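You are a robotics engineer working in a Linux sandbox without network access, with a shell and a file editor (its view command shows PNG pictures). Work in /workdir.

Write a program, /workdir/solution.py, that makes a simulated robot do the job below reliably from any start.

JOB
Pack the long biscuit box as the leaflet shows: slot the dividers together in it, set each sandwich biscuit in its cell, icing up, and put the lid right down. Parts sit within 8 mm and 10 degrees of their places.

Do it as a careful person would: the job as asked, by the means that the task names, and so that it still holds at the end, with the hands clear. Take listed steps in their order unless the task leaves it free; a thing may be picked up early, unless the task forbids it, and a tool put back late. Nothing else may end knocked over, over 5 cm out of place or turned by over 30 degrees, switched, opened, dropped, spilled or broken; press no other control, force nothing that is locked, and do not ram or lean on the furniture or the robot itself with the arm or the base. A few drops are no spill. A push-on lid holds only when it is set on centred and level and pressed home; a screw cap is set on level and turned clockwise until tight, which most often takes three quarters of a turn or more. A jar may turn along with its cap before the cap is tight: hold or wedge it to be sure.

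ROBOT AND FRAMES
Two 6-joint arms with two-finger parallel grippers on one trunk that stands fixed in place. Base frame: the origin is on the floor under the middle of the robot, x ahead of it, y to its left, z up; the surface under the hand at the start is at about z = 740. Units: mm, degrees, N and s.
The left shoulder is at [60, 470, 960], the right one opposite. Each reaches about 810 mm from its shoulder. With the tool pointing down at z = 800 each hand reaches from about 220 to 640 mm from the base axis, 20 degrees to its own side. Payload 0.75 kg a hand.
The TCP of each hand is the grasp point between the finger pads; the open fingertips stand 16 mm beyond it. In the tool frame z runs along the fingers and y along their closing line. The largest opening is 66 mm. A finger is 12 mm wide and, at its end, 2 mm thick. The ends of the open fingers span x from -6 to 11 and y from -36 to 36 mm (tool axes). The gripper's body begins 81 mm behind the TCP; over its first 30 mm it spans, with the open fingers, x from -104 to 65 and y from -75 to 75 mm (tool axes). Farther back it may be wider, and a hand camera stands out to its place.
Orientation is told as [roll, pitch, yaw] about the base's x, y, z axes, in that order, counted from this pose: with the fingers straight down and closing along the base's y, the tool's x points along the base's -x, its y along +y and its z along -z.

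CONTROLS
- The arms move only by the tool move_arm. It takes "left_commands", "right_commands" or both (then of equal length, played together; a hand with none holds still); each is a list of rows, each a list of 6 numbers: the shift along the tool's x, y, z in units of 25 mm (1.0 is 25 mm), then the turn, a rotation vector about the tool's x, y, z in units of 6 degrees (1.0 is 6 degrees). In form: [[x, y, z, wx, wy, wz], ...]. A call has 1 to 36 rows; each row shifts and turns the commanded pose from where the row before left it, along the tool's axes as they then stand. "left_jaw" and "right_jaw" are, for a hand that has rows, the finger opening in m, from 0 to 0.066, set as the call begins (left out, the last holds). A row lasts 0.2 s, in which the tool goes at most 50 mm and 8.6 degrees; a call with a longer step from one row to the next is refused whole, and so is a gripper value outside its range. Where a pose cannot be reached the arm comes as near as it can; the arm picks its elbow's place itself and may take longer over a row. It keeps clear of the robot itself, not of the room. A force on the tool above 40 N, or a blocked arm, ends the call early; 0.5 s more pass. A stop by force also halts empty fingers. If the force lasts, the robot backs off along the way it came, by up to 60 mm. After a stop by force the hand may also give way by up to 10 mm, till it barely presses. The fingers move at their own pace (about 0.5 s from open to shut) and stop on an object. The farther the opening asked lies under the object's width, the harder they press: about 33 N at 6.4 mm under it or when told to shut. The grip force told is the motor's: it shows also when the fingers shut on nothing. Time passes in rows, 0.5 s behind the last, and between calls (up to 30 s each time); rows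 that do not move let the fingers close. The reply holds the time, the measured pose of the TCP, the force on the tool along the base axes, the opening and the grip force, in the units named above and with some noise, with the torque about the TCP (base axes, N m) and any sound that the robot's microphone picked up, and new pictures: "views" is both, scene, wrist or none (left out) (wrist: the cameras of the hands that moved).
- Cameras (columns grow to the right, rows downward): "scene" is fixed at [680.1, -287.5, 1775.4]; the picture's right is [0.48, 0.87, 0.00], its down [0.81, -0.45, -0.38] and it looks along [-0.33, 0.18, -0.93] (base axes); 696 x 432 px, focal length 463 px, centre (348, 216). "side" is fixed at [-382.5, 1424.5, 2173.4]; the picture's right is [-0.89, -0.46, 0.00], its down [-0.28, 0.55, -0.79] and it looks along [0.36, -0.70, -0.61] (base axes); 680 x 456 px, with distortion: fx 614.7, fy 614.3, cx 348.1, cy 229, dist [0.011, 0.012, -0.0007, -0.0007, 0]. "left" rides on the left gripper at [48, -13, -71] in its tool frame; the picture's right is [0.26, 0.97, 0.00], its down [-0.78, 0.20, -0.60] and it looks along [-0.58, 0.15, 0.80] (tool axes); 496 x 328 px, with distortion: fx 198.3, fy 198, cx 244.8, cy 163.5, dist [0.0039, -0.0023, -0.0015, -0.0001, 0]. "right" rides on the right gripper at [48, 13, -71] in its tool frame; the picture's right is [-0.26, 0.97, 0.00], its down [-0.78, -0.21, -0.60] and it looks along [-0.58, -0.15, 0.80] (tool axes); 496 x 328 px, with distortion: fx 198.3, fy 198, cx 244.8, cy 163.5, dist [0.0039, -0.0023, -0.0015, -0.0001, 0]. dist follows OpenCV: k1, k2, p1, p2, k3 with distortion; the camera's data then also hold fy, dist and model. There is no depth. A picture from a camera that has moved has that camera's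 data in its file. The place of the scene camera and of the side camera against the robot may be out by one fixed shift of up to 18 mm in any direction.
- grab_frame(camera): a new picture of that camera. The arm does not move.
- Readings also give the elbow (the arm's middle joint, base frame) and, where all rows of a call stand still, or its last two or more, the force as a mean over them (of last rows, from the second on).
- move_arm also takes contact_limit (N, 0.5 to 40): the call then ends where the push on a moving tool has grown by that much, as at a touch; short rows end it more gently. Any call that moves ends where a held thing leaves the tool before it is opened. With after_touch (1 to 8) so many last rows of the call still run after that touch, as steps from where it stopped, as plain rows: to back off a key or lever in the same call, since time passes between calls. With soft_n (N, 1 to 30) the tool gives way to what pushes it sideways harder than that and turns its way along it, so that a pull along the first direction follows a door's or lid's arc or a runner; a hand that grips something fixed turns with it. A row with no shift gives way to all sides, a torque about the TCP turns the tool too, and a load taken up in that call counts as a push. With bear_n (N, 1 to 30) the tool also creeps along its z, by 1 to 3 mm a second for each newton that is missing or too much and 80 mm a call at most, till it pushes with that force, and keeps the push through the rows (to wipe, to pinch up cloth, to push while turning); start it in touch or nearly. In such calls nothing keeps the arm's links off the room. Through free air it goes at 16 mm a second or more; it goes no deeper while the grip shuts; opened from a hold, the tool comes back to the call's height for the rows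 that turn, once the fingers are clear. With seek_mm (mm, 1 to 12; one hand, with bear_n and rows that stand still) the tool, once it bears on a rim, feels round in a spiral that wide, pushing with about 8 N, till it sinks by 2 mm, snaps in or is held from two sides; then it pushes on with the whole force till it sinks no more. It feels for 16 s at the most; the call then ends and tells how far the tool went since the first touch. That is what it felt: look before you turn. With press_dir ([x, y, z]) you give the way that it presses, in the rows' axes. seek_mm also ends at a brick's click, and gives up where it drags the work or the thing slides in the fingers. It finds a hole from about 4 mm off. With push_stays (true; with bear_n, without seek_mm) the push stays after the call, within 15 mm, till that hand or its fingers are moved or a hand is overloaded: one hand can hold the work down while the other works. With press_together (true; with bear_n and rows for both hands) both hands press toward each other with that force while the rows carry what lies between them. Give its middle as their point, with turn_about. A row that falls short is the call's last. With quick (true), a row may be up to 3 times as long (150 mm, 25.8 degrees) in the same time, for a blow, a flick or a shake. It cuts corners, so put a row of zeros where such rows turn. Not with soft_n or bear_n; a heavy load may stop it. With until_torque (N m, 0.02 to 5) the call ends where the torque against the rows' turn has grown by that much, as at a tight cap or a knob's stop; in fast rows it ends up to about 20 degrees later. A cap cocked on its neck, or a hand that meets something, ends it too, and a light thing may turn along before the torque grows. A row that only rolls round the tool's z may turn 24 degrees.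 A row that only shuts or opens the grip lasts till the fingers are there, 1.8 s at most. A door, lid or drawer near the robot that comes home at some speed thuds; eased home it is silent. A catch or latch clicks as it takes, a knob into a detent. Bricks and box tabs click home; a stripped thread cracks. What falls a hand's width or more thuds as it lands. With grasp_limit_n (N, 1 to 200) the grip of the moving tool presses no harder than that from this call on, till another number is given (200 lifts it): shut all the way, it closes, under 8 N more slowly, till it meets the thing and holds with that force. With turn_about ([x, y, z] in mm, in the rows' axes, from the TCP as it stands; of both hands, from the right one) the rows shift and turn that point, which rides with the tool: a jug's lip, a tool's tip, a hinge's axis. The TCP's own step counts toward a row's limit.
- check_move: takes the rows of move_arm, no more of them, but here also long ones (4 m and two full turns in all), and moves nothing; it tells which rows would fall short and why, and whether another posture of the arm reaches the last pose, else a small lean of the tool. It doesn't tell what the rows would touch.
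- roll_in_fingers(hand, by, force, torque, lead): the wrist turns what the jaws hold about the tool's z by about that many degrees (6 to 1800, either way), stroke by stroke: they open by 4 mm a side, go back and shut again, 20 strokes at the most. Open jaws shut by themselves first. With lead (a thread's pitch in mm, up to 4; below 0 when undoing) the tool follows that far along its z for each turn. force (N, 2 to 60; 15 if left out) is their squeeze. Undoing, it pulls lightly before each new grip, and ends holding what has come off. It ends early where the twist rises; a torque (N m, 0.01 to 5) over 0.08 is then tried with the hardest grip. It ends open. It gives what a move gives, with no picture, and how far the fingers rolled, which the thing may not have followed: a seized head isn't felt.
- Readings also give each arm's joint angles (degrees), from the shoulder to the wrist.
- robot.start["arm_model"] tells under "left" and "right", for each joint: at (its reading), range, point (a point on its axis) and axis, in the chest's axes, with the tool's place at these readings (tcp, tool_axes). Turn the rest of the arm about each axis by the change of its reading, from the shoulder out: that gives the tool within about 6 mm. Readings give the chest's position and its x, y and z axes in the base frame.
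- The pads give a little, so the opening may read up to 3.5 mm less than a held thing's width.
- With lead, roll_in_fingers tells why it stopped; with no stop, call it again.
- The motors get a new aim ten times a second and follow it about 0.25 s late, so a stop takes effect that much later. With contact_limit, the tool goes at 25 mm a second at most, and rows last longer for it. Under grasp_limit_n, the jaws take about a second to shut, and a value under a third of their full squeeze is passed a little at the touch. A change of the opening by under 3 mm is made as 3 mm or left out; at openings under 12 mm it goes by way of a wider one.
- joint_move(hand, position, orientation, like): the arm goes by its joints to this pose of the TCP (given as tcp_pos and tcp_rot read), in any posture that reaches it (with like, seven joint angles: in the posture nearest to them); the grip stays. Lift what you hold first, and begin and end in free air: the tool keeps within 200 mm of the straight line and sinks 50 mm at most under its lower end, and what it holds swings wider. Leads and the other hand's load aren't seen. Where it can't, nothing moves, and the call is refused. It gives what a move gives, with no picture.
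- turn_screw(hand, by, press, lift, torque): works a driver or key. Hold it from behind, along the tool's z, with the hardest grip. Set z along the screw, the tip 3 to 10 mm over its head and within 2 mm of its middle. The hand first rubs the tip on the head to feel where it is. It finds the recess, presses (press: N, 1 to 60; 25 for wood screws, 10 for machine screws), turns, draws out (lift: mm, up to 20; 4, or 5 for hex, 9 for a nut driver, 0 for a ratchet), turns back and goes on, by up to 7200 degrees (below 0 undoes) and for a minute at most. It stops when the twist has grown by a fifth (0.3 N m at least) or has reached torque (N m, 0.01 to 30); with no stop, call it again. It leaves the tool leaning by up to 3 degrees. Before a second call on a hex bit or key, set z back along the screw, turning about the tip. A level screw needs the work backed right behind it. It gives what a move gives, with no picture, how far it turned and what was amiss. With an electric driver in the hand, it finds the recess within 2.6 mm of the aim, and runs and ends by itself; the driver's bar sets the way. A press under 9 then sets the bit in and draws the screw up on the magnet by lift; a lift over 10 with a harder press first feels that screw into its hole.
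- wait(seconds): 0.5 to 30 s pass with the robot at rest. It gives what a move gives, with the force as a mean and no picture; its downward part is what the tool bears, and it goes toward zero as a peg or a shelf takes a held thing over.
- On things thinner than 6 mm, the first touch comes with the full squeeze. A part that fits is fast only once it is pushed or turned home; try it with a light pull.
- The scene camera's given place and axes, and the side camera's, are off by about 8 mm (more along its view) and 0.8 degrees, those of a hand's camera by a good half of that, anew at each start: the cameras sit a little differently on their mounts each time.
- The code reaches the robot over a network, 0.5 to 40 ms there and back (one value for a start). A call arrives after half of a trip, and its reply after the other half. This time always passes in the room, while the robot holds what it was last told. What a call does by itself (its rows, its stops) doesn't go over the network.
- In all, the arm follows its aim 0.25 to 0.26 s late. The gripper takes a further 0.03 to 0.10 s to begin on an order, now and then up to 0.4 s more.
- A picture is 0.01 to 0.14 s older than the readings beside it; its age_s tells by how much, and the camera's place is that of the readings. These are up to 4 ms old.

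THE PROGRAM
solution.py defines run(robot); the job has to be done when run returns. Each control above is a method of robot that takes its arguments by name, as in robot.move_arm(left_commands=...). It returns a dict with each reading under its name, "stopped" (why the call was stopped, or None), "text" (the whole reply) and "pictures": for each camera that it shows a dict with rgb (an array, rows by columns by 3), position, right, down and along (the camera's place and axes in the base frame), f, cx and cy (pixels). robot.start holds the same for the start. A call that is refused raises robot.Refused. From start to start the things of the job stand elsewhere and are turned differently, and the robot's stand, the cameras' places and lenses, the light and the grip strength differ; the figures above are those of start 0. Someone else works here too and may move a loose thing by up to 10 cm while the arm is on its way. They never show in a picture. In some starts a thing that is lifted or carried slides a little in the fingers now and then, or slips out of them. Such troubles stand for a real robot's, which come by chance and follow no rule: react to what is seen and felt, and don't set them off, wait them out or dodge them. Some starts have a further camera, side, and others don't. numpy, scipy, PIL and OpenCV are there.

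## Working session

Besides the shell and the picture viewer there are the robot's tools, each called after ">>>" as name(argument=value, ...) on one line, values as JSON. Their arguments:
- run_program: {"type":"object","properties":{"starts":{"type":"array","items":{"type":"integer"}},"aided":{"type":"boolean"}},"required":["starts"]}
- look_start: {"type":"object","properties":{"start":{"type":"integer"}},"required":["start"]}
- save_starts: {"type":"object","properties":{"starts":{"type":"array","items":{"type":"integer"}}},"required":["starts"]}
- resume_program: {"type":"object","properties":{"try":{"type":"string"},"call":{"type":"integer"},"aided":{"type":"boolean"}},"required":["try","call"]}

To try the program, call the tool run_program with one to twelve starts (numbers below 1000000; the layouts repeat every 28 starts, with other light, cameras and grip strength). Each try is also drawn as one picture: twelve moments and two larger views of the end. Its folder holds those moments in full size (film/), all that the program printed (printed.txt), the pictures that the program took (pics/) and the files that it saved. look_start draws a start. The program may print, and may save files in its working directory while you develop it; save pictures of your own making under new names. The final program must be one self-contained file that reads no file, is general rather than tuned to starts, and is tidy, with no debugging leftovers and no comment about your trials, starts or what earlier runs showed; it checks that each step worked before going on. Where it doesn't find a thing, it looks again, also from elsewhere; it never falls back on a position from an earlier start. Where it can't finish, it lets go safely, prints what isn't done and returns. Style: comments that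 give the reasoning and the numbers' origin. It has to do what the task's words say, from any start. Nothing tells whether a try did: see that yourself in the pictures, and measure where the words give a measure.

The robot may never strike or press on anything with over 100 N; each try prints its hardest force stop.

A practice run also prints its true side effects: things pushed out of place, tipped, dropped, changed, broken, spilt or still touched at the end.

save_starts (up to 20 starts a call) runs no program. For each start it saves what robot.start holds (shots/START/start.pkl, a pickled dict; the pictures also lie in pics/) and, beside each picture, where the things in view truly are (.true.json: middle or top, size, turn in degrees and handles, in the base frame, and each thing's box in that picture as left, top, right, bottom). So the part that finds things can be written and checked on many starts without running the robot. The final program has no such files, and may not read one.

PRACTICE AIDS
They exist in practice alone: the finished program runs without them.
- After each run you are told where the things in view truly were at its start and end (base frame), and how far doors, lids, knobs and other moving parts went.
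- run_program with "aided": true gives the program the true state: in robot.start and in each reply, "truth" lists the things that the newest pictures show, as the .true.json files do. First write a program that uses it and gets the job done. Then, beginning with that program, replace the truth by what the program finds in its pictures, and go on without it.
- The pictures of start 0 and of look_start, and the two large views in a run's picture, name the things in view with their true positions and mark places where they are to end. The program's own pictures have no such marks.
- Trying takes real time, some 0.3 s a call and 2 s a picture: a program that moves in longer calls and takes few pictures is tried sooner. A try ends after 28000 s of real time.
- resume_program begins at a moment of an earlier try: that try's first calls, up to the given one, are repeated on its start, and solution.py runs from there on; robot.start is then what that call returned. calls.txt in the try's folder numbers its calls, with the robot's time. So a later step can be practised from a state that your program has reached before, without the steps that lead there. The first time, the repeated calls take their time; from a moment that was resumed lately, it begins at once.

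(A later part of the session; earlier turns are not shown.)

```bash
cd /workdir && cat src/80_job.py
```

```text
# ---------------------------------------------------------------------------------------------
# Checking what has been packed.
# ---------------------------------------------------------------------------------------------

# How far a part may be from its seat: sideways, in height, tilted and turned. These lie inside the
# job's 8 mm and 10 degrees by what a picture may err. The lid may have pushed the box along.
LIMITS = {LONG: (4, 3.5, 1.8, 2), SHORT: (5, 4, 5, 7.5), LID: (25, 4, 2, 8),
          HEART: (7.5, 5, 8, 9), FLOWER: (7.5, 5, 8, 9), ROUND: (7.5, 5, 8, 16)}


def faults(kind, seat, found):
    error = inv(seat) @ found
    return np.abs([norm(error[:2, 3]), error[2, 3], tilt_of(error), yaw_of(error)]) > LIMITS[kind]


def examine(table, hand, part):
    """Where a packed part lies in the box; None if it doesn't show. The hand's last picture serves
    first. A fault is believed only when a second view shows one too."""
    seen = []
    for yaw in (None, 0, 50, -50):
        if yaw is None or (table.overlook(hand, part.T[:3, 3], 200, yaw)
                           and (part.kind is LID or table.see(hand, table.box))):
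            found = table.measure(hand, part)
            if found is not None:
                seen.append(found)
                if len(seen) == 2 or not faults(part.kind, part.seat, found).any():
                    break
    return seen[-1] if seen else None


def glance(table, hand, box=True):
    """Looks down past the opened fingers."""
    hand.set_jaw(OPEN)
    hand.look()
    if box and not table.see(hand, table.box):
        table.see_box(hand)


def confirm(table, hand, part):
    """Makes sure that a part sits in its seat. One that doesn't counts as loose again."""
    found = examine(table, hand, part)
    # A swivelled divider narrows the cells beside it, which matters till they are filled.
    swivel = 4.5 if any(kind in BISCUITS and apart(seat, part.seat) < PITCH for kind, seat in undone(table)) else 7.5
    for _ in range(2 if part.kind is SHORT else 0):
        if found is not None and not faults(SHORT, part.seat, found)[:3].any() and abs(yaw_of(found)) > swivel:
            square_up(table, part.seat)
            found = examine(table, table.right, part)
    if found is None:
        table.forget(part)
        raise Trouble(f"the {part.kind.name} doesn't show in its place")
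    if faults(part.kind, part.seat, found).any():
        part.T, part.seat, part.level_doubt = table.box.T @ found, None, 2.0
        raise Trouble(f"the {part.kind.name} doesn't sit right")
    if part.kind is SHORT:
        part.T = table.box.T @ part.seat @ turn("z", yaw_of(found))


# ---------------------------------------------------------------------------------------------
# The dividers.
# ---------------------------------------------------------------------------------------------

# The pads square up a card between them, so it can only slide and turn in its own plane.
CARD_PLAY = (3, 0.4, 3, 0.5, 2, 0.5)
CARD_OPENING = 20.0
ASKEW = 23.0
# Up to this cost of a grip, the arm keeps some 25 mm of its reach in hand for steering a card.
EASY = 3.4
CARD_GRIPS = {LONG: [((lean / 15) ** 2, pinch(0, -100, CARD_HEIGHT - 8, 90, lean)) for lean in (0, 10, 20, 30)],
              SHORT: [((lean / 20) ** 2, pinch(-22 + lean / 6, 0, CARD_HEIGHT - 7, 0, lean))
                      for lean in range(0, 46, 5)]}


def draw_box(table, goal):
    """Slides the box to another pose, by the long divider in it."""
    hand = table.right
    _, grip = easiest(hand, CARD_GRIPS[LONG], table.box.T)
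    table.approach(hand, table.box, shift(z=FLOOR) @ grip, CARD_OPENING)
    hand.shut()
    table.carry(hand, goal @ inv(table.box.T) @ hand.T, pace=3, touching=True)
    hand.relax()
    hand.set_jaw(CARD_OPENING)
    table.rise(hand)
    table.see_box(hand)


def fetch_card(table, kind, seat):
    """The dividers stand on the mat to the right of the box, the short ones behind the long one."""
    hand = table.right
    cards = table.find(hand, kind, MAT, table.box.T[:2, 3] + (-30 if kind is LONG else 100, -330), 4)

    def plan(box):
        """The easiest grip, with the box at this pose. A divider is the same from either end."""
        goal = box @ seat
        return cheapest((*easiest(hand, CARD_GRIPS[kind], T, goal, goal @ turn("z", ASKEW * (kind is SHORT))), card, T)
                        for card in cards for T in (card.T, card.T @ turn("z", 180)))

    if kind is SHORT and plan(table.box.T)[0] > EASY:
        # The slot lies out of easy reach, so the box is drawn and swung just far enough toward the
        # shoulder: its middle by 38 mm at the most, which still counts as in its place.
        way = (SHOULDER[hand.side] - table.box.T[:3, 3]) * (1, 1, 0)
        goals = [pose(20 * part * way / norm(way)) @ table.box.T @ about((0, -100, 0), turn("z", 12 * part))
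                 for part in (0.5, 0.75, 1)]
        draw_box(table, next((goal for goal in goals if plan(goal)[0] < EASY - 1.2), goals[-1]))
    cost, grip, card, card.T = plan(table.box.T)
    if not np.isfinite(cost):
        raise Trouble(f"no grip reaches both the {kind.name} and its place")
    table.take(hand, card, grip, CARD_OPENING, (0.3, 4.0))


def insert_long(table, hand, seat):
    """The long divider has 1 mm of play all round, less than the arm's error over its length. So
    it is held near its right end, where the camera sees it, and its left end is dipped in first
    and slid into the corner, which then guides it."""
    def slanted(x, y, z, yaw, dip):
        return shift(x, y, z) @ about((0, -128, 0), turn("z", yaw) @ turn("x", -dip))

    # The fingers hide the far end, so against the box a picture tells little about the slant.
    play = np.multiply(CARD_PLAY, (1, 1, 1, 1, 0.1, 1))
    for height in (RIM + 16 + DROOP, RIM + 16):
        table.offer(hand, slanted(0, -8, height, -1.5, 0), CARD_PLAY)
    table.put(hand, slanted(0, -8, RIM + 18, -1.5, 2), slanted(0, -8, RIM + 4, -1.5, 4.2), pace=4)
    table.put(hand, slanted(-1, -4, RIM + 4, 0, 4.2), slanted(-1, 1, RIM + 4, 0, 4.2), pace=2, touching=True)
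    table.inspect(hand, play, sunk=True)
    table.put(hand, slanted(-1, 1.2, RIM + 7, -0.2, 4.2), slanted(-1, 1.2, RIM - 7, -0.2, 3), pace=2, touching=True)
    table.inspect(hand, play, sunk=True)
    # Drawn back, the far end is free of the wall, where its friction would have a long lever.
    table.put(hand, slanted(0, -1.5, RIM - 10, 0, 3), shift(0, -1, -1) @ seat, pace=3, touching=True)
    if apply(inv(table.box.T) @ hand.held.T, (0, -100, 0))[2] > FLOOR + 4:
        raise Trouble("the long divider doesn't go down")
    return CARD_OPENING


def insert_short(table, hand, seat):
    """A short divider goes past the rim askew, which gives its ends 4 mm of room, and is then
    turned square, so that the walls centre it over the funnel of the long divider's slot."""
    y = seat[1, 3]
    table.offer(hand, flat(0, y, RIM + 14, ASKEW), CARD_PLAY)
    table.put(hand, flat(0, y, RIM + 3, ASKEW), pace=4)
    table.steady(hand, flat(0, y, RIM + 3, ASKEW), 1.5)
    table.put(hand, flat(0, y, RIM - 6, ASKEW), pace=3, touching=True)
    for _ in range(3):
        table.put(hand, flat(0, y, RIM - 8, 0), pace=10, touching=True)
        table.inspect(hand, CARD_PLAY, sunk=True)
        # The two slots meet 12 mm over the seat. The card sticks on the funnel, unless it is waggled.
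        table.put(hand, shift(z=15) @ seat, pace=2.5, touching=True)
        table.steady(hand, shift(z=15) @ seat, 1.2)
        table.put(hand, *(shift(0, aside, z) @ seat for aside, z in ((0, 11), (-2, 9), (2, 7), (-2, 5), (0, 3))),
                  pace=1.5, touching=True)
        if (inv(table.box.T @ seat) @ hand.held.T)[2, 3] < 7:
            table.put(hand, shift(z=-2) @ seat, pace=2.5, touching=True)
            return CARD_OPENING
    raise Trouble("the short divider doesn't go into its slot")


def square_up(table, seat):
    """A short divider can swivel in its slot. A pinch on its top edge, above the biscuits, sets it square."""
    hand = table.right
    _, grip = easiest(hand, CARD_GRIPS[SHORT], table.box.T @ seat)
    # Near the cells' corners the biscuits leave room for the fingertips.
    x, _, z = apply(grip, WEDGE[:4]).T
    table.approach(hand, table.box, shift(-14 - x.mean(), 0, CARD_HEIGHT - 4 - z.min()) @ seat @ grip, 17.0)
    hand.shut()
    hand.set_jaw(14.0)
    table.rise(hand)
    glance(table, hand)


# ---------------------------------------------------------------------------------------------
# The biscuits.
# ---------------------------------------------------------------------------------------------

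# Where the pads find two faces opposite each other: x, y and the tool's yaw.
HOLDS = {HEART: [(x, y, yaw + half) for half in (0, 180) for x, y, yaw in ((6.6, 0, 0), (2, -3.8, 44), (2, 3.8, -44))],
         FLOWER: [(0, 0, yaw) for yaw in range(30, 360, 60)],
         ROUND: [(0, 0, yaw) for yaw in range(0, 360, 15)]}
# The fingers pass their limit by up to 3 N, which then stays well under the 7 N that dent baked goods.
GENTLE = 1.0, 1.0, 1.0, 1.5, 1.5, 2.0, 2.0, 2.5, 2.5, 3.0
BISCUIT_PLAY = (3, 2, 2, 2, 3, 5)


def fall(kind, grip, place):
    """How far the opened fingers have to stay above their grip on a biscuit at this pose in the
    box, so that each clears the walls of the cell that it dips into by 1.2 mm."""
    edges = np.vstack([WEDGE[:4] + part * (WEDGE[4:] - WEDGE[:4]) for part in np.linspace(0, 0.7, 35)])
    height = 0.0
    for side in (1, -1):
        points = apply(place @ grip, on_finger(edges, side, breadth(kind, grip) + 3))
        x, y, _ = points[:4].mean(axis=0)
        middle = np.copysign(PITCH / 2, x), PITCH * np.clip(np.round(y / PITCH), -2, 2)
        top = np.where((np.abs(points[:, :2]) > (50, 126)).any(axis=1), RIM, FLOOR + CARD_HEIGHT)
        height = np.max(top - points[:, 2], where=(np.abs(points[:, :2] - middle) > 23.8).any(axis=1), initial=height)
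    return height


def biscuit_grips(kind, *places):
    """Grips on a biscuit, the dearer the less deep they get at these poses in the box. Leaning by
    over 35 degrees there, the hand's camera would hit the rim."""
    options = []
    for (x, y, yaw), lean in itertools.product(HOLDS[kind], range(0, 36 if places else 50, 7)):
        grip = pinch(x, y, BISCUIT_HEIGHT - 4, yaw, lean)
        options.append(((lean / 20) ** 2 + sum((fall(kind, grip, place) / 7) ** 2 for place in places), grip))
    return options


def in_box(table, thing):
    """A list of the thing's pose in the box, which is empty if it lies elsewhere."""
    return [inv(table.box.T) @ thing.T] if over(table.box, thing.T) else []


def take_biscuit(table, hand, biscuit, grip):
    width = breadth(biscuit.kind, grip)
    opening = width + 17
    for place in in_box(table, biscuit):
        # In a cell the fingers have just room, and only near the top.
        grip, opening = shift(z=min(fall(biscuit.kind, grip, place), 4)) @ grip, width + 4
    # A biscuit is soft, and gives by up to 8 mm.
    table.take(hand, biscuit, grip, opening, (width - 13, width + 4), GENTLE)


def take_stock(table):
    """Finds the biscuits on the tray to the left. They stand alike, so the hearts tell how all face."""
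    hearts = table.find(table.left, HEART, TRAY, SPOTS["left"][0], 4)
    table.front = np.median([yaw_of(heart.T) for heart in hearts])
    for yaw in (None, 0, 55, -55):
        wanted = {kind: sum(k is kind for k, _ in PLAN) - len(table.loose(kind)) for kind in BISCUITS}
        middle = np.mean([thing.T[:2, 3] for kind in BISCUITS for thing in table.loose(kind)], axis=0)
        if any(wanted.values()) and (yaw is None or table.overlook(table.left, (*middle, TABLE), 270, yaw)):
            for kind, most in wanted.items():
                table.spot(table.left, kind, TRAY, middle, most)
    # From afar, the flutes of a round biscuit are too fine to tell its turn.
    for biscuit in table.loose(ROUND):
        biscuit.T = flat(*biscuit.T[:3, 3], table.front)


def hand_over(table, biscuit, taker, options, goal):
    """Where no arm reaches both the biscuit and its cell, the other one sets it down half way."""
    giver = table.left if taker is table.right else table.right
    if table.spots is None:
        table.spots = table.clearing()
    spots = []
    for x, y, room in table.spots:
        S = shift(x, y, TABLE)
        # 40 mm are room for the open fingers beside a wall.
        if not any(over(thing, S, 40) if thing.kind in (BOX, LID) else apart(thing.T, S) < 62
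                   for thing in table.things if thing is not biscuit and thing.seat is None):
            far = max(norm(S[:2, 3] - shoulder[:2]) for shoulder in SHOULDER.values())
            cost = (max(32 - room, 0) / 4) ** 2 + (max(far - 530, 0) / 30) ** 2 + (max(265 - x, 0) / 12) ** 2
            spots.append((cost, S))
    gives = biscuit_grips(biscuit.kind, *in_box(table, biscuit))
    gives, takes = ([option for option in grips if np.isfinite(hand.strain(T @ option[1]))] or grips
                    for hand, grips, T in ((giver, gives, biscuit.T), (taker, options, goal)))
    plans = [(np.inf, None, None)]
    for tried, (cost, spot) in enumerate(sorted(spots, key=lambda spot: spot[0])[:45:3]):
        if tried >= 3 and np.isfinite(cheapest(plans)[0]):
            break
        for rest in (spot @ turn("z", yaw) for yaw in range(-180, 180, 30)):
            giving, grip = easiest(giver, gives, biscuit.T, rest)
            plans.append((cost + giving + easiest(taker, takes, rest, goal)[0], grip, rest))
    _, grip, rest = cheapest(plans)
    if grip is None:
        table.spots = None
        raise Trouble("there is no room on the table to hand a biscuit over")
    take_biscuit(table, giver, biscuit, grip)
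    table.set_down(giver, rest, BISCUIT_PLAY)


def fetch_biscuit(table, kind, cell):
    if table.front is None:
        take_stock(table)
    loose = table.find(table.left, kind, TRAY, SPOTS["left"][0])
    # One that has gone astray in the box comes first, alone.
    loose = [thing for thing in loose if in_box(table, thing)][:1] or loose
    options, goal = biscuit_grips(kind, cell, *in_box(table, loose[0])), table.box.T @ cell
    plans = [(*easiest(hand, options, thing.T, goal), hand, thing) for hand in table.hands for thing in loose]
    # Other things being equal, the biscuits that the right arm can reach are kept for its cells.
    cost, grip, hand, biscuit = min(plans, key=lambda plan: plan[0] - plan[3].T[1, 3] / 300)
    if cost > (1e3 if in_box(table, biscuit) else 7):
        options = biscuit_grips(kind, cell)
        hand = min(table.hands, key=lambda hand: easiest(hand, options, goal)[0])
        biscuit = max(loose, key=lambda thing: apart(thing.T, pose(SHOULDER[hand.side])))
        hand_over(table, biscuit, hand, options, goal)
        _, grip = easiest(hand, options, biscuit.T, goal)
    take_biscuit(table, hand, biscuit, grip)


def insert_biscuit(table, hand, cell):
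    kind, above = hand.held.kind, shift(z=RIM) @ table.nudge @ cell
    table.offer(hand, shift(z=10) @ above, BISCUIT_PLAY)
    table.put(hand, above, pace=3)
    table.steady(hand, above, 1.2)
    grip, low = hand.grip, shift(z=fall(kind, inv(hand.grip), cell) + 0.5 - RIM) @ above
    table.put(hand, low, pace=4, touching=True)
    found, hand.grip = table.inspect(hand, BISCUIT_PLAY, box=False), grip
    if faults(kind, low, found)[1:3].any():
        # It has swivelled in the fingers, away from the wall. Set down, it stands level again.
        table.nudge = pose(np.r_[found[:2, 2], 0] * 3 / max(norm(found[:2, 2]), 0.15))
        table.put_back()
        raise Trouble(f"the {kind.name} has caught on a wall")
    table.nudge = np.eye(4)
    return breadth(kind, inv(grip)) + 3


# ---------------------------------------------------------------------------------------------
# The lid.
# ---------------------------------------------------------------------------------------------

LID_PLAY = (4, 2, 3, 1.5, 3, 2)
# The bow is 46 mm long and 30 wide. It is best held by its ends, else by two of its corners.
LID_GRIPS = [(cost + (lean / 25) ** 2, pinch(0, 0, LID_HEIGHT + 7 + lean / 15, yaw, lean))
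             for yaw, cost in ((0, 0), (33, 2), (-33, 2)) for lean in range(0, 49, 4)]
# The opening beforehand, the widths between which the fingers have to stop, and their force.
BOW_GRIP = OPEN, (38, 60), (25.0,)


def fetch_lid(table, kind, seat):
    if not table.loose(LID) and LID not in table.lost:
        # A last look at everything, before it is covered.
        table.see_box(table.right)
        for part in table.packed():
            confirm(table, table.right, part)
    lid = table.find(table.right, LID, TABLE, table.box.T[:2, 3] + (150, 0))[0]

    def plan(*places):
        return cheapest((*easiest(hand, LID_GRIPS, lid.T, table.box.T @ place), hand, table.box.T @ place)
                        for hand in table.hands for place in places)

    if plan(seat)[0] > 4 and not in_box(table, lid):
        # A grip that reaches so far is a poor one for fitting the lid: it is laid across the box first.
        _, grip, hand, rest = plan(*(flat(0, 0, RIM, yaw) for yaw in (-55, -40, -25, 25, 40, 55)))
        table.take(hand, lid, grip, *BOW_GRIP)
        table.set_down(hand, rest, LID_PLAY)
    _, grip, hand, _ = plan(seat)
    table.take(hand, lid, grip, *BOW_GRIP)


def insert_lid(table, hand, seat):
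    """The lid has 1.5 mm of play, so one corner is hooked over the box's corner first and drawn
    against it; the rest then comes down square."""
    def hooked(out, z, slant):
        return shift(-out, -out, z) @ about((-57, -135, 0), turn("x", 1.7 * slant) @ turn("y", -4 * slant))

    table.offer(hand, hooked(5, RIM + 12, 0), LID_PLAY)
    table.put(hand, hooked(5, RIM + 12, 1), hooked(5, RIM + 2, 1), pace=3)
    table.inspect(hand, LID_PLAY)
    table.put(hand, hooked(5, RIM + 5, 1), hooked(5, RIM - 6, 1), pace=2.5, touching=True)
    table.put(hand, hooked(-2.5, RIM - 6, 1), pace=2, touching=True)
    table.put(hand, hooked(-1.5, RIM - 8, 0), pace=2, touching=True)
    # Aimed 6 mm too deep, the soft arm presses it home with some 6 N.
    table.put(hand, shift(z=-6) @ seat, pace=2, touching=True)
    if faults(LID, seat, table.inspect(hand, LID_PLAY, box=False))[1:3].any():
        raise Trouble("the lid doesn't go down")
    return OPEN
```

```bash
cd /workdir && cat src/90_run.py src/50_things.py src/40_hand.py src/10_geometry.py
```

```text
# ---------------------------------------------------------------------------------------------
# The job.
# ---------------------------------------------------------------------------------------------

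# The leaflet's steps, as parts and their seats in the box: the long divider, the short ones, the
# back row of biscuits and the front row, each from the left, and the lid.
ROWS = {26: (HEART, FLOWER, ROUND, HEART, FLOWER), -26: (FLOWER, HEART, ROUND, FLOWER, HEART)}
# The long divider's bent ends take 3 mm off two of the corner cells, which shifts their middles.
TABS = {(26, 4): 1.5, (-26, 0): -1.5}
PLAN = ([(LONG, shift(z=FLOOR))] + [(SHORT, shift(0, (1.5 - i) * PITCH, FLOOR)) for i in range(4)]
        + [(kind, shift(x, (2 - i) * PITCH + TABS.get((x, i), 0), FLOOR))
           for x, row in ROWS.items() for i, kind in enumerate(row)]
        + [(LID, shift(z=RIM + 2 - LID_HEIGHT))])
WAYS = {LONG: (fetch_card, insert_long), SHORT: (fetch_card, insert_short), LID: (fetch_lid, insert_lid),
        **{kind: (fetch_biscuit, insert_biscuit) for kind in BISCUITS}}


def undone(table):
    return [(kind, seat) for kind, seat in PLAN if not any(part.seat is seat for part in table.packed())]


def pack(table, kind, seat):
    """One step of the leaflet. After a failed attempt the part may still be in a hand."""
    fetch, insert = WAYS[kind]
    if not table.holder():
        fetch(table, kind, seat)
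    hand = table.holder()
    part = hand.held
    opening = insert(table, hand, seat)
    part.seat, part.level_doubt = seat, 0.5
    table.let_go(hand, opening, table.box.T @ seat)
    glance(table, hand, box=kind is not LID)
    # The fingers may have swivelled a short divider beside a biscuit's cell.
    beside = [card for card in table.packed()
              if kind in BISCUITS and card.kind is SHORT and apart(card.seat, seat) < PITCH]
    for checked in [part] + beside:
        confirm(table, hand, checked)


def run(robot):
    table = Table(robot)
    troubles = in_a_row = 0
    while undone(table) and in_a_row < 6 and troubles < 20:
        try:
            # After two failures a new grip may help, but a divider wouldn't stand up again.
            if in_a_row in (2, 4) and undone(table)[0][0] not in CARD_GRIPS:
                table.put_back()
            if table.box is None:
                table.get_bearings()
            pack(table, *undone(table)[0])
            in_a_row = 0
        except (Trouble, robot.Refused) as trouble:
            print(f"Trouble: {trouble}.")
            troubles, in_a_row = troubles + 1, in_a_row + 1
    for finish in (table.put_back, lambda: table.park(table.right), lambda: table.park(table.left)):
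        try:
            finish()
        except (Trouble, robot.Refused) as trouble:
            print(f"Trouble: {trouble}.")
    left_out = ", ".join(kind.name for kind, _ in undone(table))
    print(f"Not done. Still to be packed: {left_out}." if left_out else "The box is packed and its lid is down.")
# ---------------------------------------------------------------------------------------------
# The things, as measured in the hands' cameras. Each has its origin under its middle, with z up,
# y along the box and x toward the box's back.
# ---------------------------------------------------------------------------------------------

RIM, FLOOR = 34.4, 3.6
CARD_HEIGHT = 26.0
PITCH = 52.0
LID_HEIGHT = 18.5
BISCUIT_HEIGHT = 20.5
MAT, TRAY = TABLE + 6, TABLE + 4


def frame(half_width, half_length, breadth, bottom, inner_bottom, top):
    """Four mitred walls."""
    corners = [(1, 1), (1, -1), (-1, -1), (-1, 1)]
    return [np.array([(sx * (half_width - inward), sy * (half_length - inward), z)
                      for sx, sy in (corners[i], corners[i - 1])
                      for inward, z in ((0, bottom), (0, top), (breadth, inner_bottom), (breadth, top))])
            for i in range(4)]


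def ring(half_width, half_length):
    return [(sx * half_width, sy * half_length) for sx, sy in ((1, 1), (1, -1), (-1, -1), (-1, 1), (1, 1))]


class Kind:
    """What one sort of thing looks like, and the turn (period) that leaves it the same.

    For search(), its colour shows at the heights levels along the lines on, and not along the
    lines off.
    """

    def __init__(self, name, shape, period, levels, on, off):
        self.name, self.shape, self.period = name, shape, period
        self.levels, self.on, self.off = levels, on, off
        self.radius = norm(shape.corners[:, :2]).max()


def biscuit_kind(name, colour, period, radius):
    """A biscuit is known by its icing, whose radius is given over the angle from the back."""
    angles = np.arange(-177.5, 180, 5)
    rim = np.c_[np.cos(np.radians(angles)), np.sin(np.radians(angles)), 0 * angles] * radius(angles)[:, None]
    tangents = np.roll(rim, -1, axis=0) - np.roll(rim, 1, axis=0)
    tangents /= norm(tangents)[:, None]
    # The baked part stands out by 1.3 mm round the icing, whose rim lies 1 mm under its top.
    body = np.vstack([1.07 * rim[::6], 1.07 * rim[::6] + (0, 0, BISCUIT_HEIGHT)])
    rim[:, 2] = BISCUIT_HEIGHT - 1
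    shape = Contour(colour, body, rim, tangents, rim + np.cross((0, 0, 1), tangents), dome=1.9)
    loop = np.vstack([rim, rim[:1]])[:, :2]
    return Kind(name, shape, period, [BISCUIT_HEIGHT], [0.4 * loop, 0.75 * loop], [1.35 * loop])


BOX = Kind("box", Shape("pink", frame(53.5, 131.5, 2.5, 0, FLOOR, RIM)), 180, [RIM - 2, RIM - 16],
           [ring(52, 130)], [ring(42, 120), ring(62, 140)])
RIBBON = [block(-57, 57, -8, 8, LID_HEIGHT, LID_HEIGHT + 1), block(-19, 19, -25, 25, LID_HEIGHT, LID_HEIGHT + 15)]
LID = Kind("lid", Shape("pink", frame(57, 135, 2, 0, 0, LID_HEIGHT)
                        + frame(57, 135, 10.3, LID_HEIGHT - 1.5, LID_HEIGHT - 1.5, LID_HEIGHT), RIBBON),
           180, [LID_HEIGHT], [ring(52, 130)], [ring(36, 114), ring(68, 146)])
ZIGZAG = np.array([(-50, 127), (0, 127), (0, -127), (50, -127)])
LONG = Kind("long divider", Shape("card", [block(-1, 1, -128, 128, 0, CARD_HEIGHT),
                                           block(-50, 0, 126, 128, 0, CARD_HEIGHT),
                                           block(0, 50, -128, -126, 0, CARD_HEIGHT)]),
            180, [CARD_HEIGHT - 2, CARD_HEIGHT - 12], [ZIGZAG], [ZIGZAG + 9, ZIGZAG - 9])
SHORT = Kind("short divider", Shape("card", [block(-50, 50, -1, 1, 0, CARD_HEIGHT)]),
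             180, [CARD_HEIGHT - 2, CARD_HEIGHT - 12], [[(-48, 0), (48, 0)]],
             [[(-48, 9), (48, 9)], [(-48, -9), (48, -9)], [(57, 0), (90, 0)], [(-57, 0), (-90, 0)]])
HEART = biscuit_kind("heart", "rose", 360, lambda a: np.interp(
    np.abs(a), np.arange(0, 181, 10), [10.0, 12.0, 16.2, 18.9, 20.5, 21.1, 20.6, 19.4, 17.9, 16.3, 14.8,
                                       13.7, 13.05, 12.8, 12.8, 13.2, 13.9, 15.2, 16.8]))
FLOWER = biscuit_kind("flower", "green", 60, lambda a: 14.65 + 3.55 * np.abs(np.sin(np.radians(3 * a))) ** 1.4)
ROUND = biscuit_kind("round biscuit", "lilac", 30, lambda a: 17.4 + 0.33 * np.cos(np.radians(12 * a)))
BISCUITS = HEART, FLOWER, ROUND


def breadth(kind, tool):
    """The width of a thing along the closing line of a tool pose on it."""
    return np.ptp(apply(inv(tool), kind.shape.corners)[:, 1])


class Thing:
    """A thing at the pose T, whose height may be out by level_doubt. Once packed, it has a seat."""

    def __init__(self, kind, T, level_doubt=0.5):
        self.kind, self.T, self.level_doubt = kind, T, level_doubt
        self.seat, self.misses = None, 0


def facing(kind, T, yaw):
    """Of the poses in which a thing looks just as at T, the one turned nearest to yaw."""
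    return T @ turn("z", yaw + wrap(yaw_of(T) - yaw, kind.period) - yaw_of(T))


def search(view, kind, base, middle, radius, grid=2.0):
    """Likely poses of a kind of thing that stands on the level base, the best first.

    The picture is laid flat at each of the kind's levels. Only over the thing's footprint does
    its colour show at all of them, and that map is matched with the footprint at every turn.
    """
    half = int((kind.radius + 45) / grid)
    steps = np.arange(-2 * (half + int(radius / grid)), 2 * (half + int(radius / grid)) + 1) * grid / 2
    x, y = np.meshgrid(middle[0] + steps, middle[1] + steps, indexing="ij")
    pixels = [view.pixels(np.stack([x, y, 0 * x + base + z], axis=-1)) for z in kind.levels]
    seen = np.all([view.shows(p) for p in pixels], axis=0).astype(np.float32)
    colour = np.min([sample(view.share(kind.shape.colour), p) for p in pixels], axis=0) * seen
    slack = 3 if kind.radius < 30 else 5
    maps = cv2.dilate(colour, np.ones((slack, slack), np.uint8))[::2, ::2], colour[::2, ::2]
    seen = np.ascontiguousarray(seen[::2, ::2])
    yaws = np.arange(0, kind.period, min(np.degrees(4.0 / kind.radius), 10)) - kind.period / 2
    best, best_yaw = -1.0, 0.0
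    for yaw in yaws:
        means = []
        for lines, image in zip((kind.on, kind.off), maps):
            stencil = np.zeros((2 * half + 1, 2 * half + 1), np.float32)
            cv2.polylines(stencil, [np.round((np.array(line) @ turn("z", yaw)[:2, :2].T / grid + half)[:, ::-1])
                                    .astype(np.int32) for line in lines], False, 1.0)
            total, visible = (cv2.matchTemplate(np.ascontiguousarray(m), stencil / stencil.sum(), cv2.TM_CCORR)
                              for m in (image * seen, seen))
            # A thing that is partly out of sight is judged by the part that shows.
            means.append(total / np.maximum(visible, 0.6))
        score = means[0] - 1.5 * means[1]
        best, best_yaw = np.maximum(best, score), np.where(score > best, yaw, best_yaw)
    peaks = np.argwhere((best == cv2.dilate(best, np.ones((21, 21), np.uint8))) & (best > 0.15))
    found = [(best[i, j], flat(x[2 * (i + half), 0], y[0, 2 * (j + half)], base, best_yaw[i, j])) for i, j in peaks]
    return sorted(found, key=lambda f: -f[0])

# ---------------------------------------------------------------------------------------------
# The hand. Its finger was triangulated in the hand's camera at several openings: a wedge with a
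# knuckle behind it. y counts outward from half the opening.
# ---------------------------------------------------------------------------------------------

TIP = 18.7
WEDGE = np.array([(x, y, z) for xs, ys, z in (((-3.4, 6.7), (0.15, 1.35), TIP),
                                              ((-19.9, 16.8), (4.45, 21.9), -30.0))
                  for x in xs for y in ys])
KNUCKLE = np.array([(x, y, z) for x, z in ((14.4, -29.4), (24.3, -42.3), (26.3, -49), (14.8, -66.5),
                                           (-21, -30), (-21, -75)) for y in (5.1, 26.1)])


def on_finger(points, side, opening):
    return (np.asarray(points) + (0, opening / 2, 0)) * (1, side, 1)


def finger(side, opening):
    """The three edges round a fingertip that the hand's camera sees against the background."""
    wedge = on_finger(WEDGE, side, opening)
    points, tangents = [], []
    for a, b, parts in ((0, 4, np.linspace(0.03, 0.6, 16)), (3, 7, np.linspace(0.03, 0.5, 16)),
                        (0, 2, np.linspace(0.25, 0.75, 4))):
        points += [wedge[a] + (wedge[b] - wedge[a]) * part for part in parts]
        tangents += [(wedge[b] - wedge[a]) / norm(wedge[b] - wedge[a])] * len(parts)
    return Contour("dark", wedge, np.array(points), np.array(tangents), wedge.mean(axis=0))


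def hide_fingers(view, mount, opening):
    """Marks the pixels that the hand's own fingers cover."""
    mask = np.zeros(view.rgb.shape[:2], np.uint8)
    for piece, side in itertools.product((WEDGE, KNUCKLE), (1, -1)):
        corners = apply(inv(mount), on_finger(piece, side, opening))
        corners[:, 2] = np.maximum(corners[:, 2], 3.0)
        cv2.fillConvexPoly(mask, cv2.convexHull((view.project(corners) * 8).astype(np.int32)), 1, shift=3)
    view.hidden = cv2.dilate(mask, np.ones((3, 3), np.uint8)).astype(np.float32)


def find_mount(view, nominal, opening):
    """The camera's true pose in the tool's frame, from where the fingers show, and how well they fit.

    The mount is out by some 4 mm and half a degree, so the search starts from several places.
    """
    view.hidden[:] = 0
    fingers = [finger(side, opening) for side in (1, -1)]
    fits = [fit_outline(view, lambda x: [(f, inv(nominal @ step(x))) for f in fingers],
                        [4, 4, 5, 0.4, 0.4, 0.4], reaches=(12, 8, 4, 2, 2), start=start + (0, 0, 0, 0))
            for start in ((0, 0), (5, 0), (-5, 0), (0, 5), (0, -5))]
    best = max(fits, key=lambda fit: fit.matched)
    return nominal @ step(best.x), best.share

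"""Packs the long biscuit box: the dividers, ten biscuits and the lid, in the leaflet's order.

The parts have a millimetre or two of play, while the arms' readings are out by several millimetres
and degrees. So all is measured with the hands' cameras, by laying a model of each thing on the
picture, and a held part is measured against the box in the same picture just before it goes in.
Every step is checked afterwards, and one that didn't work is done again.
"""

import contextlib
import copy
import itertools

import cv2
import numpy as np
from scipy.linalg import block_diag
from scipy.spatial import ConvexHull
from scipy.spatial.transform import Rotation

# ---------------------------------------------------------------------------------------------
# Poses are 4 x 4 matrices, lengths are in mm and angles in degrees.
# ---------------------------------------------------------------------------------------------

TABLE = 740.0


def pose(position=(0, 0, 0), rotation=None):
    T = np.eye(4)
    T[:3, 3] = position
    if rotation is not None:
        T[:3, :3] = rotation
    return T


def turn(axis, degrees):
    """A turn about the axis 'x', 'y' or 'z'."""
    c, s = np.cos(np.radians(degrees)), np.sin(np.radians(degrees))
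    i, j = {"x": (1, 2), "y": (2, 0), "z": (0, 1)}[axis]
    T = np.eye(4)
    T[i, i], T[i, j], T[j, i], T[j, j] = c, -s, s, c
    return T


def shift(x=0.0, y=0.0, z=0.0):
    return pose((x, y, z))


def flat(x, y, z, yaw):
    """The pose of a thing that stands upright."""
    return shift(x, y, z) @ turn("z", yaw)


def step(v):
    """A shift v[:3] together with a rotation vector v[3:]."""
    return pose(v[:3], cv2.Rodrigues(np.radians(np.array(v[3:], float)))[0])


def about(point, T):
    """The turn T, made about a point."""
    return pose(point) @ T @ inv(pose(point))


def unstep(T):
    return np.r_[T[:3, 3], Rotation.from_matrix(T[:3, :3]).as_rotvec(degrees=True)]


def inv(T):
    return pose(-T[:3, :3].T @ T[:3, 3], T[:3, :3].T)


def apply(T, points):
    return np.asarray(points, float) @ T[:3, :3].T + T[:3, 3]


def yaw_of(T):
    return np.degrees(np.arctan2(T[1, 0] - T[0, 1], T[0, 0] + T[1, 1]))


def tilt_of(T):
    return np.degrees(np.arccos(np.clip(T[2, 2], -1, 1)))


def wrap(angle, period=360.0):
    return (angle + period / 2) % period - period / 2


def norm(v):
    return np.linalg.norm(v, axis=-1)


def apart(A, B):
    """The distance between two poses as seen from above."""
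    return norm(A[:2, 3] - B[:2, 3])


# Fingers straight down and closing along y, the hand's camera on the robot's side.
DOWN = np.diag([-1.0, 1.0, -1.0, 1.0])
```

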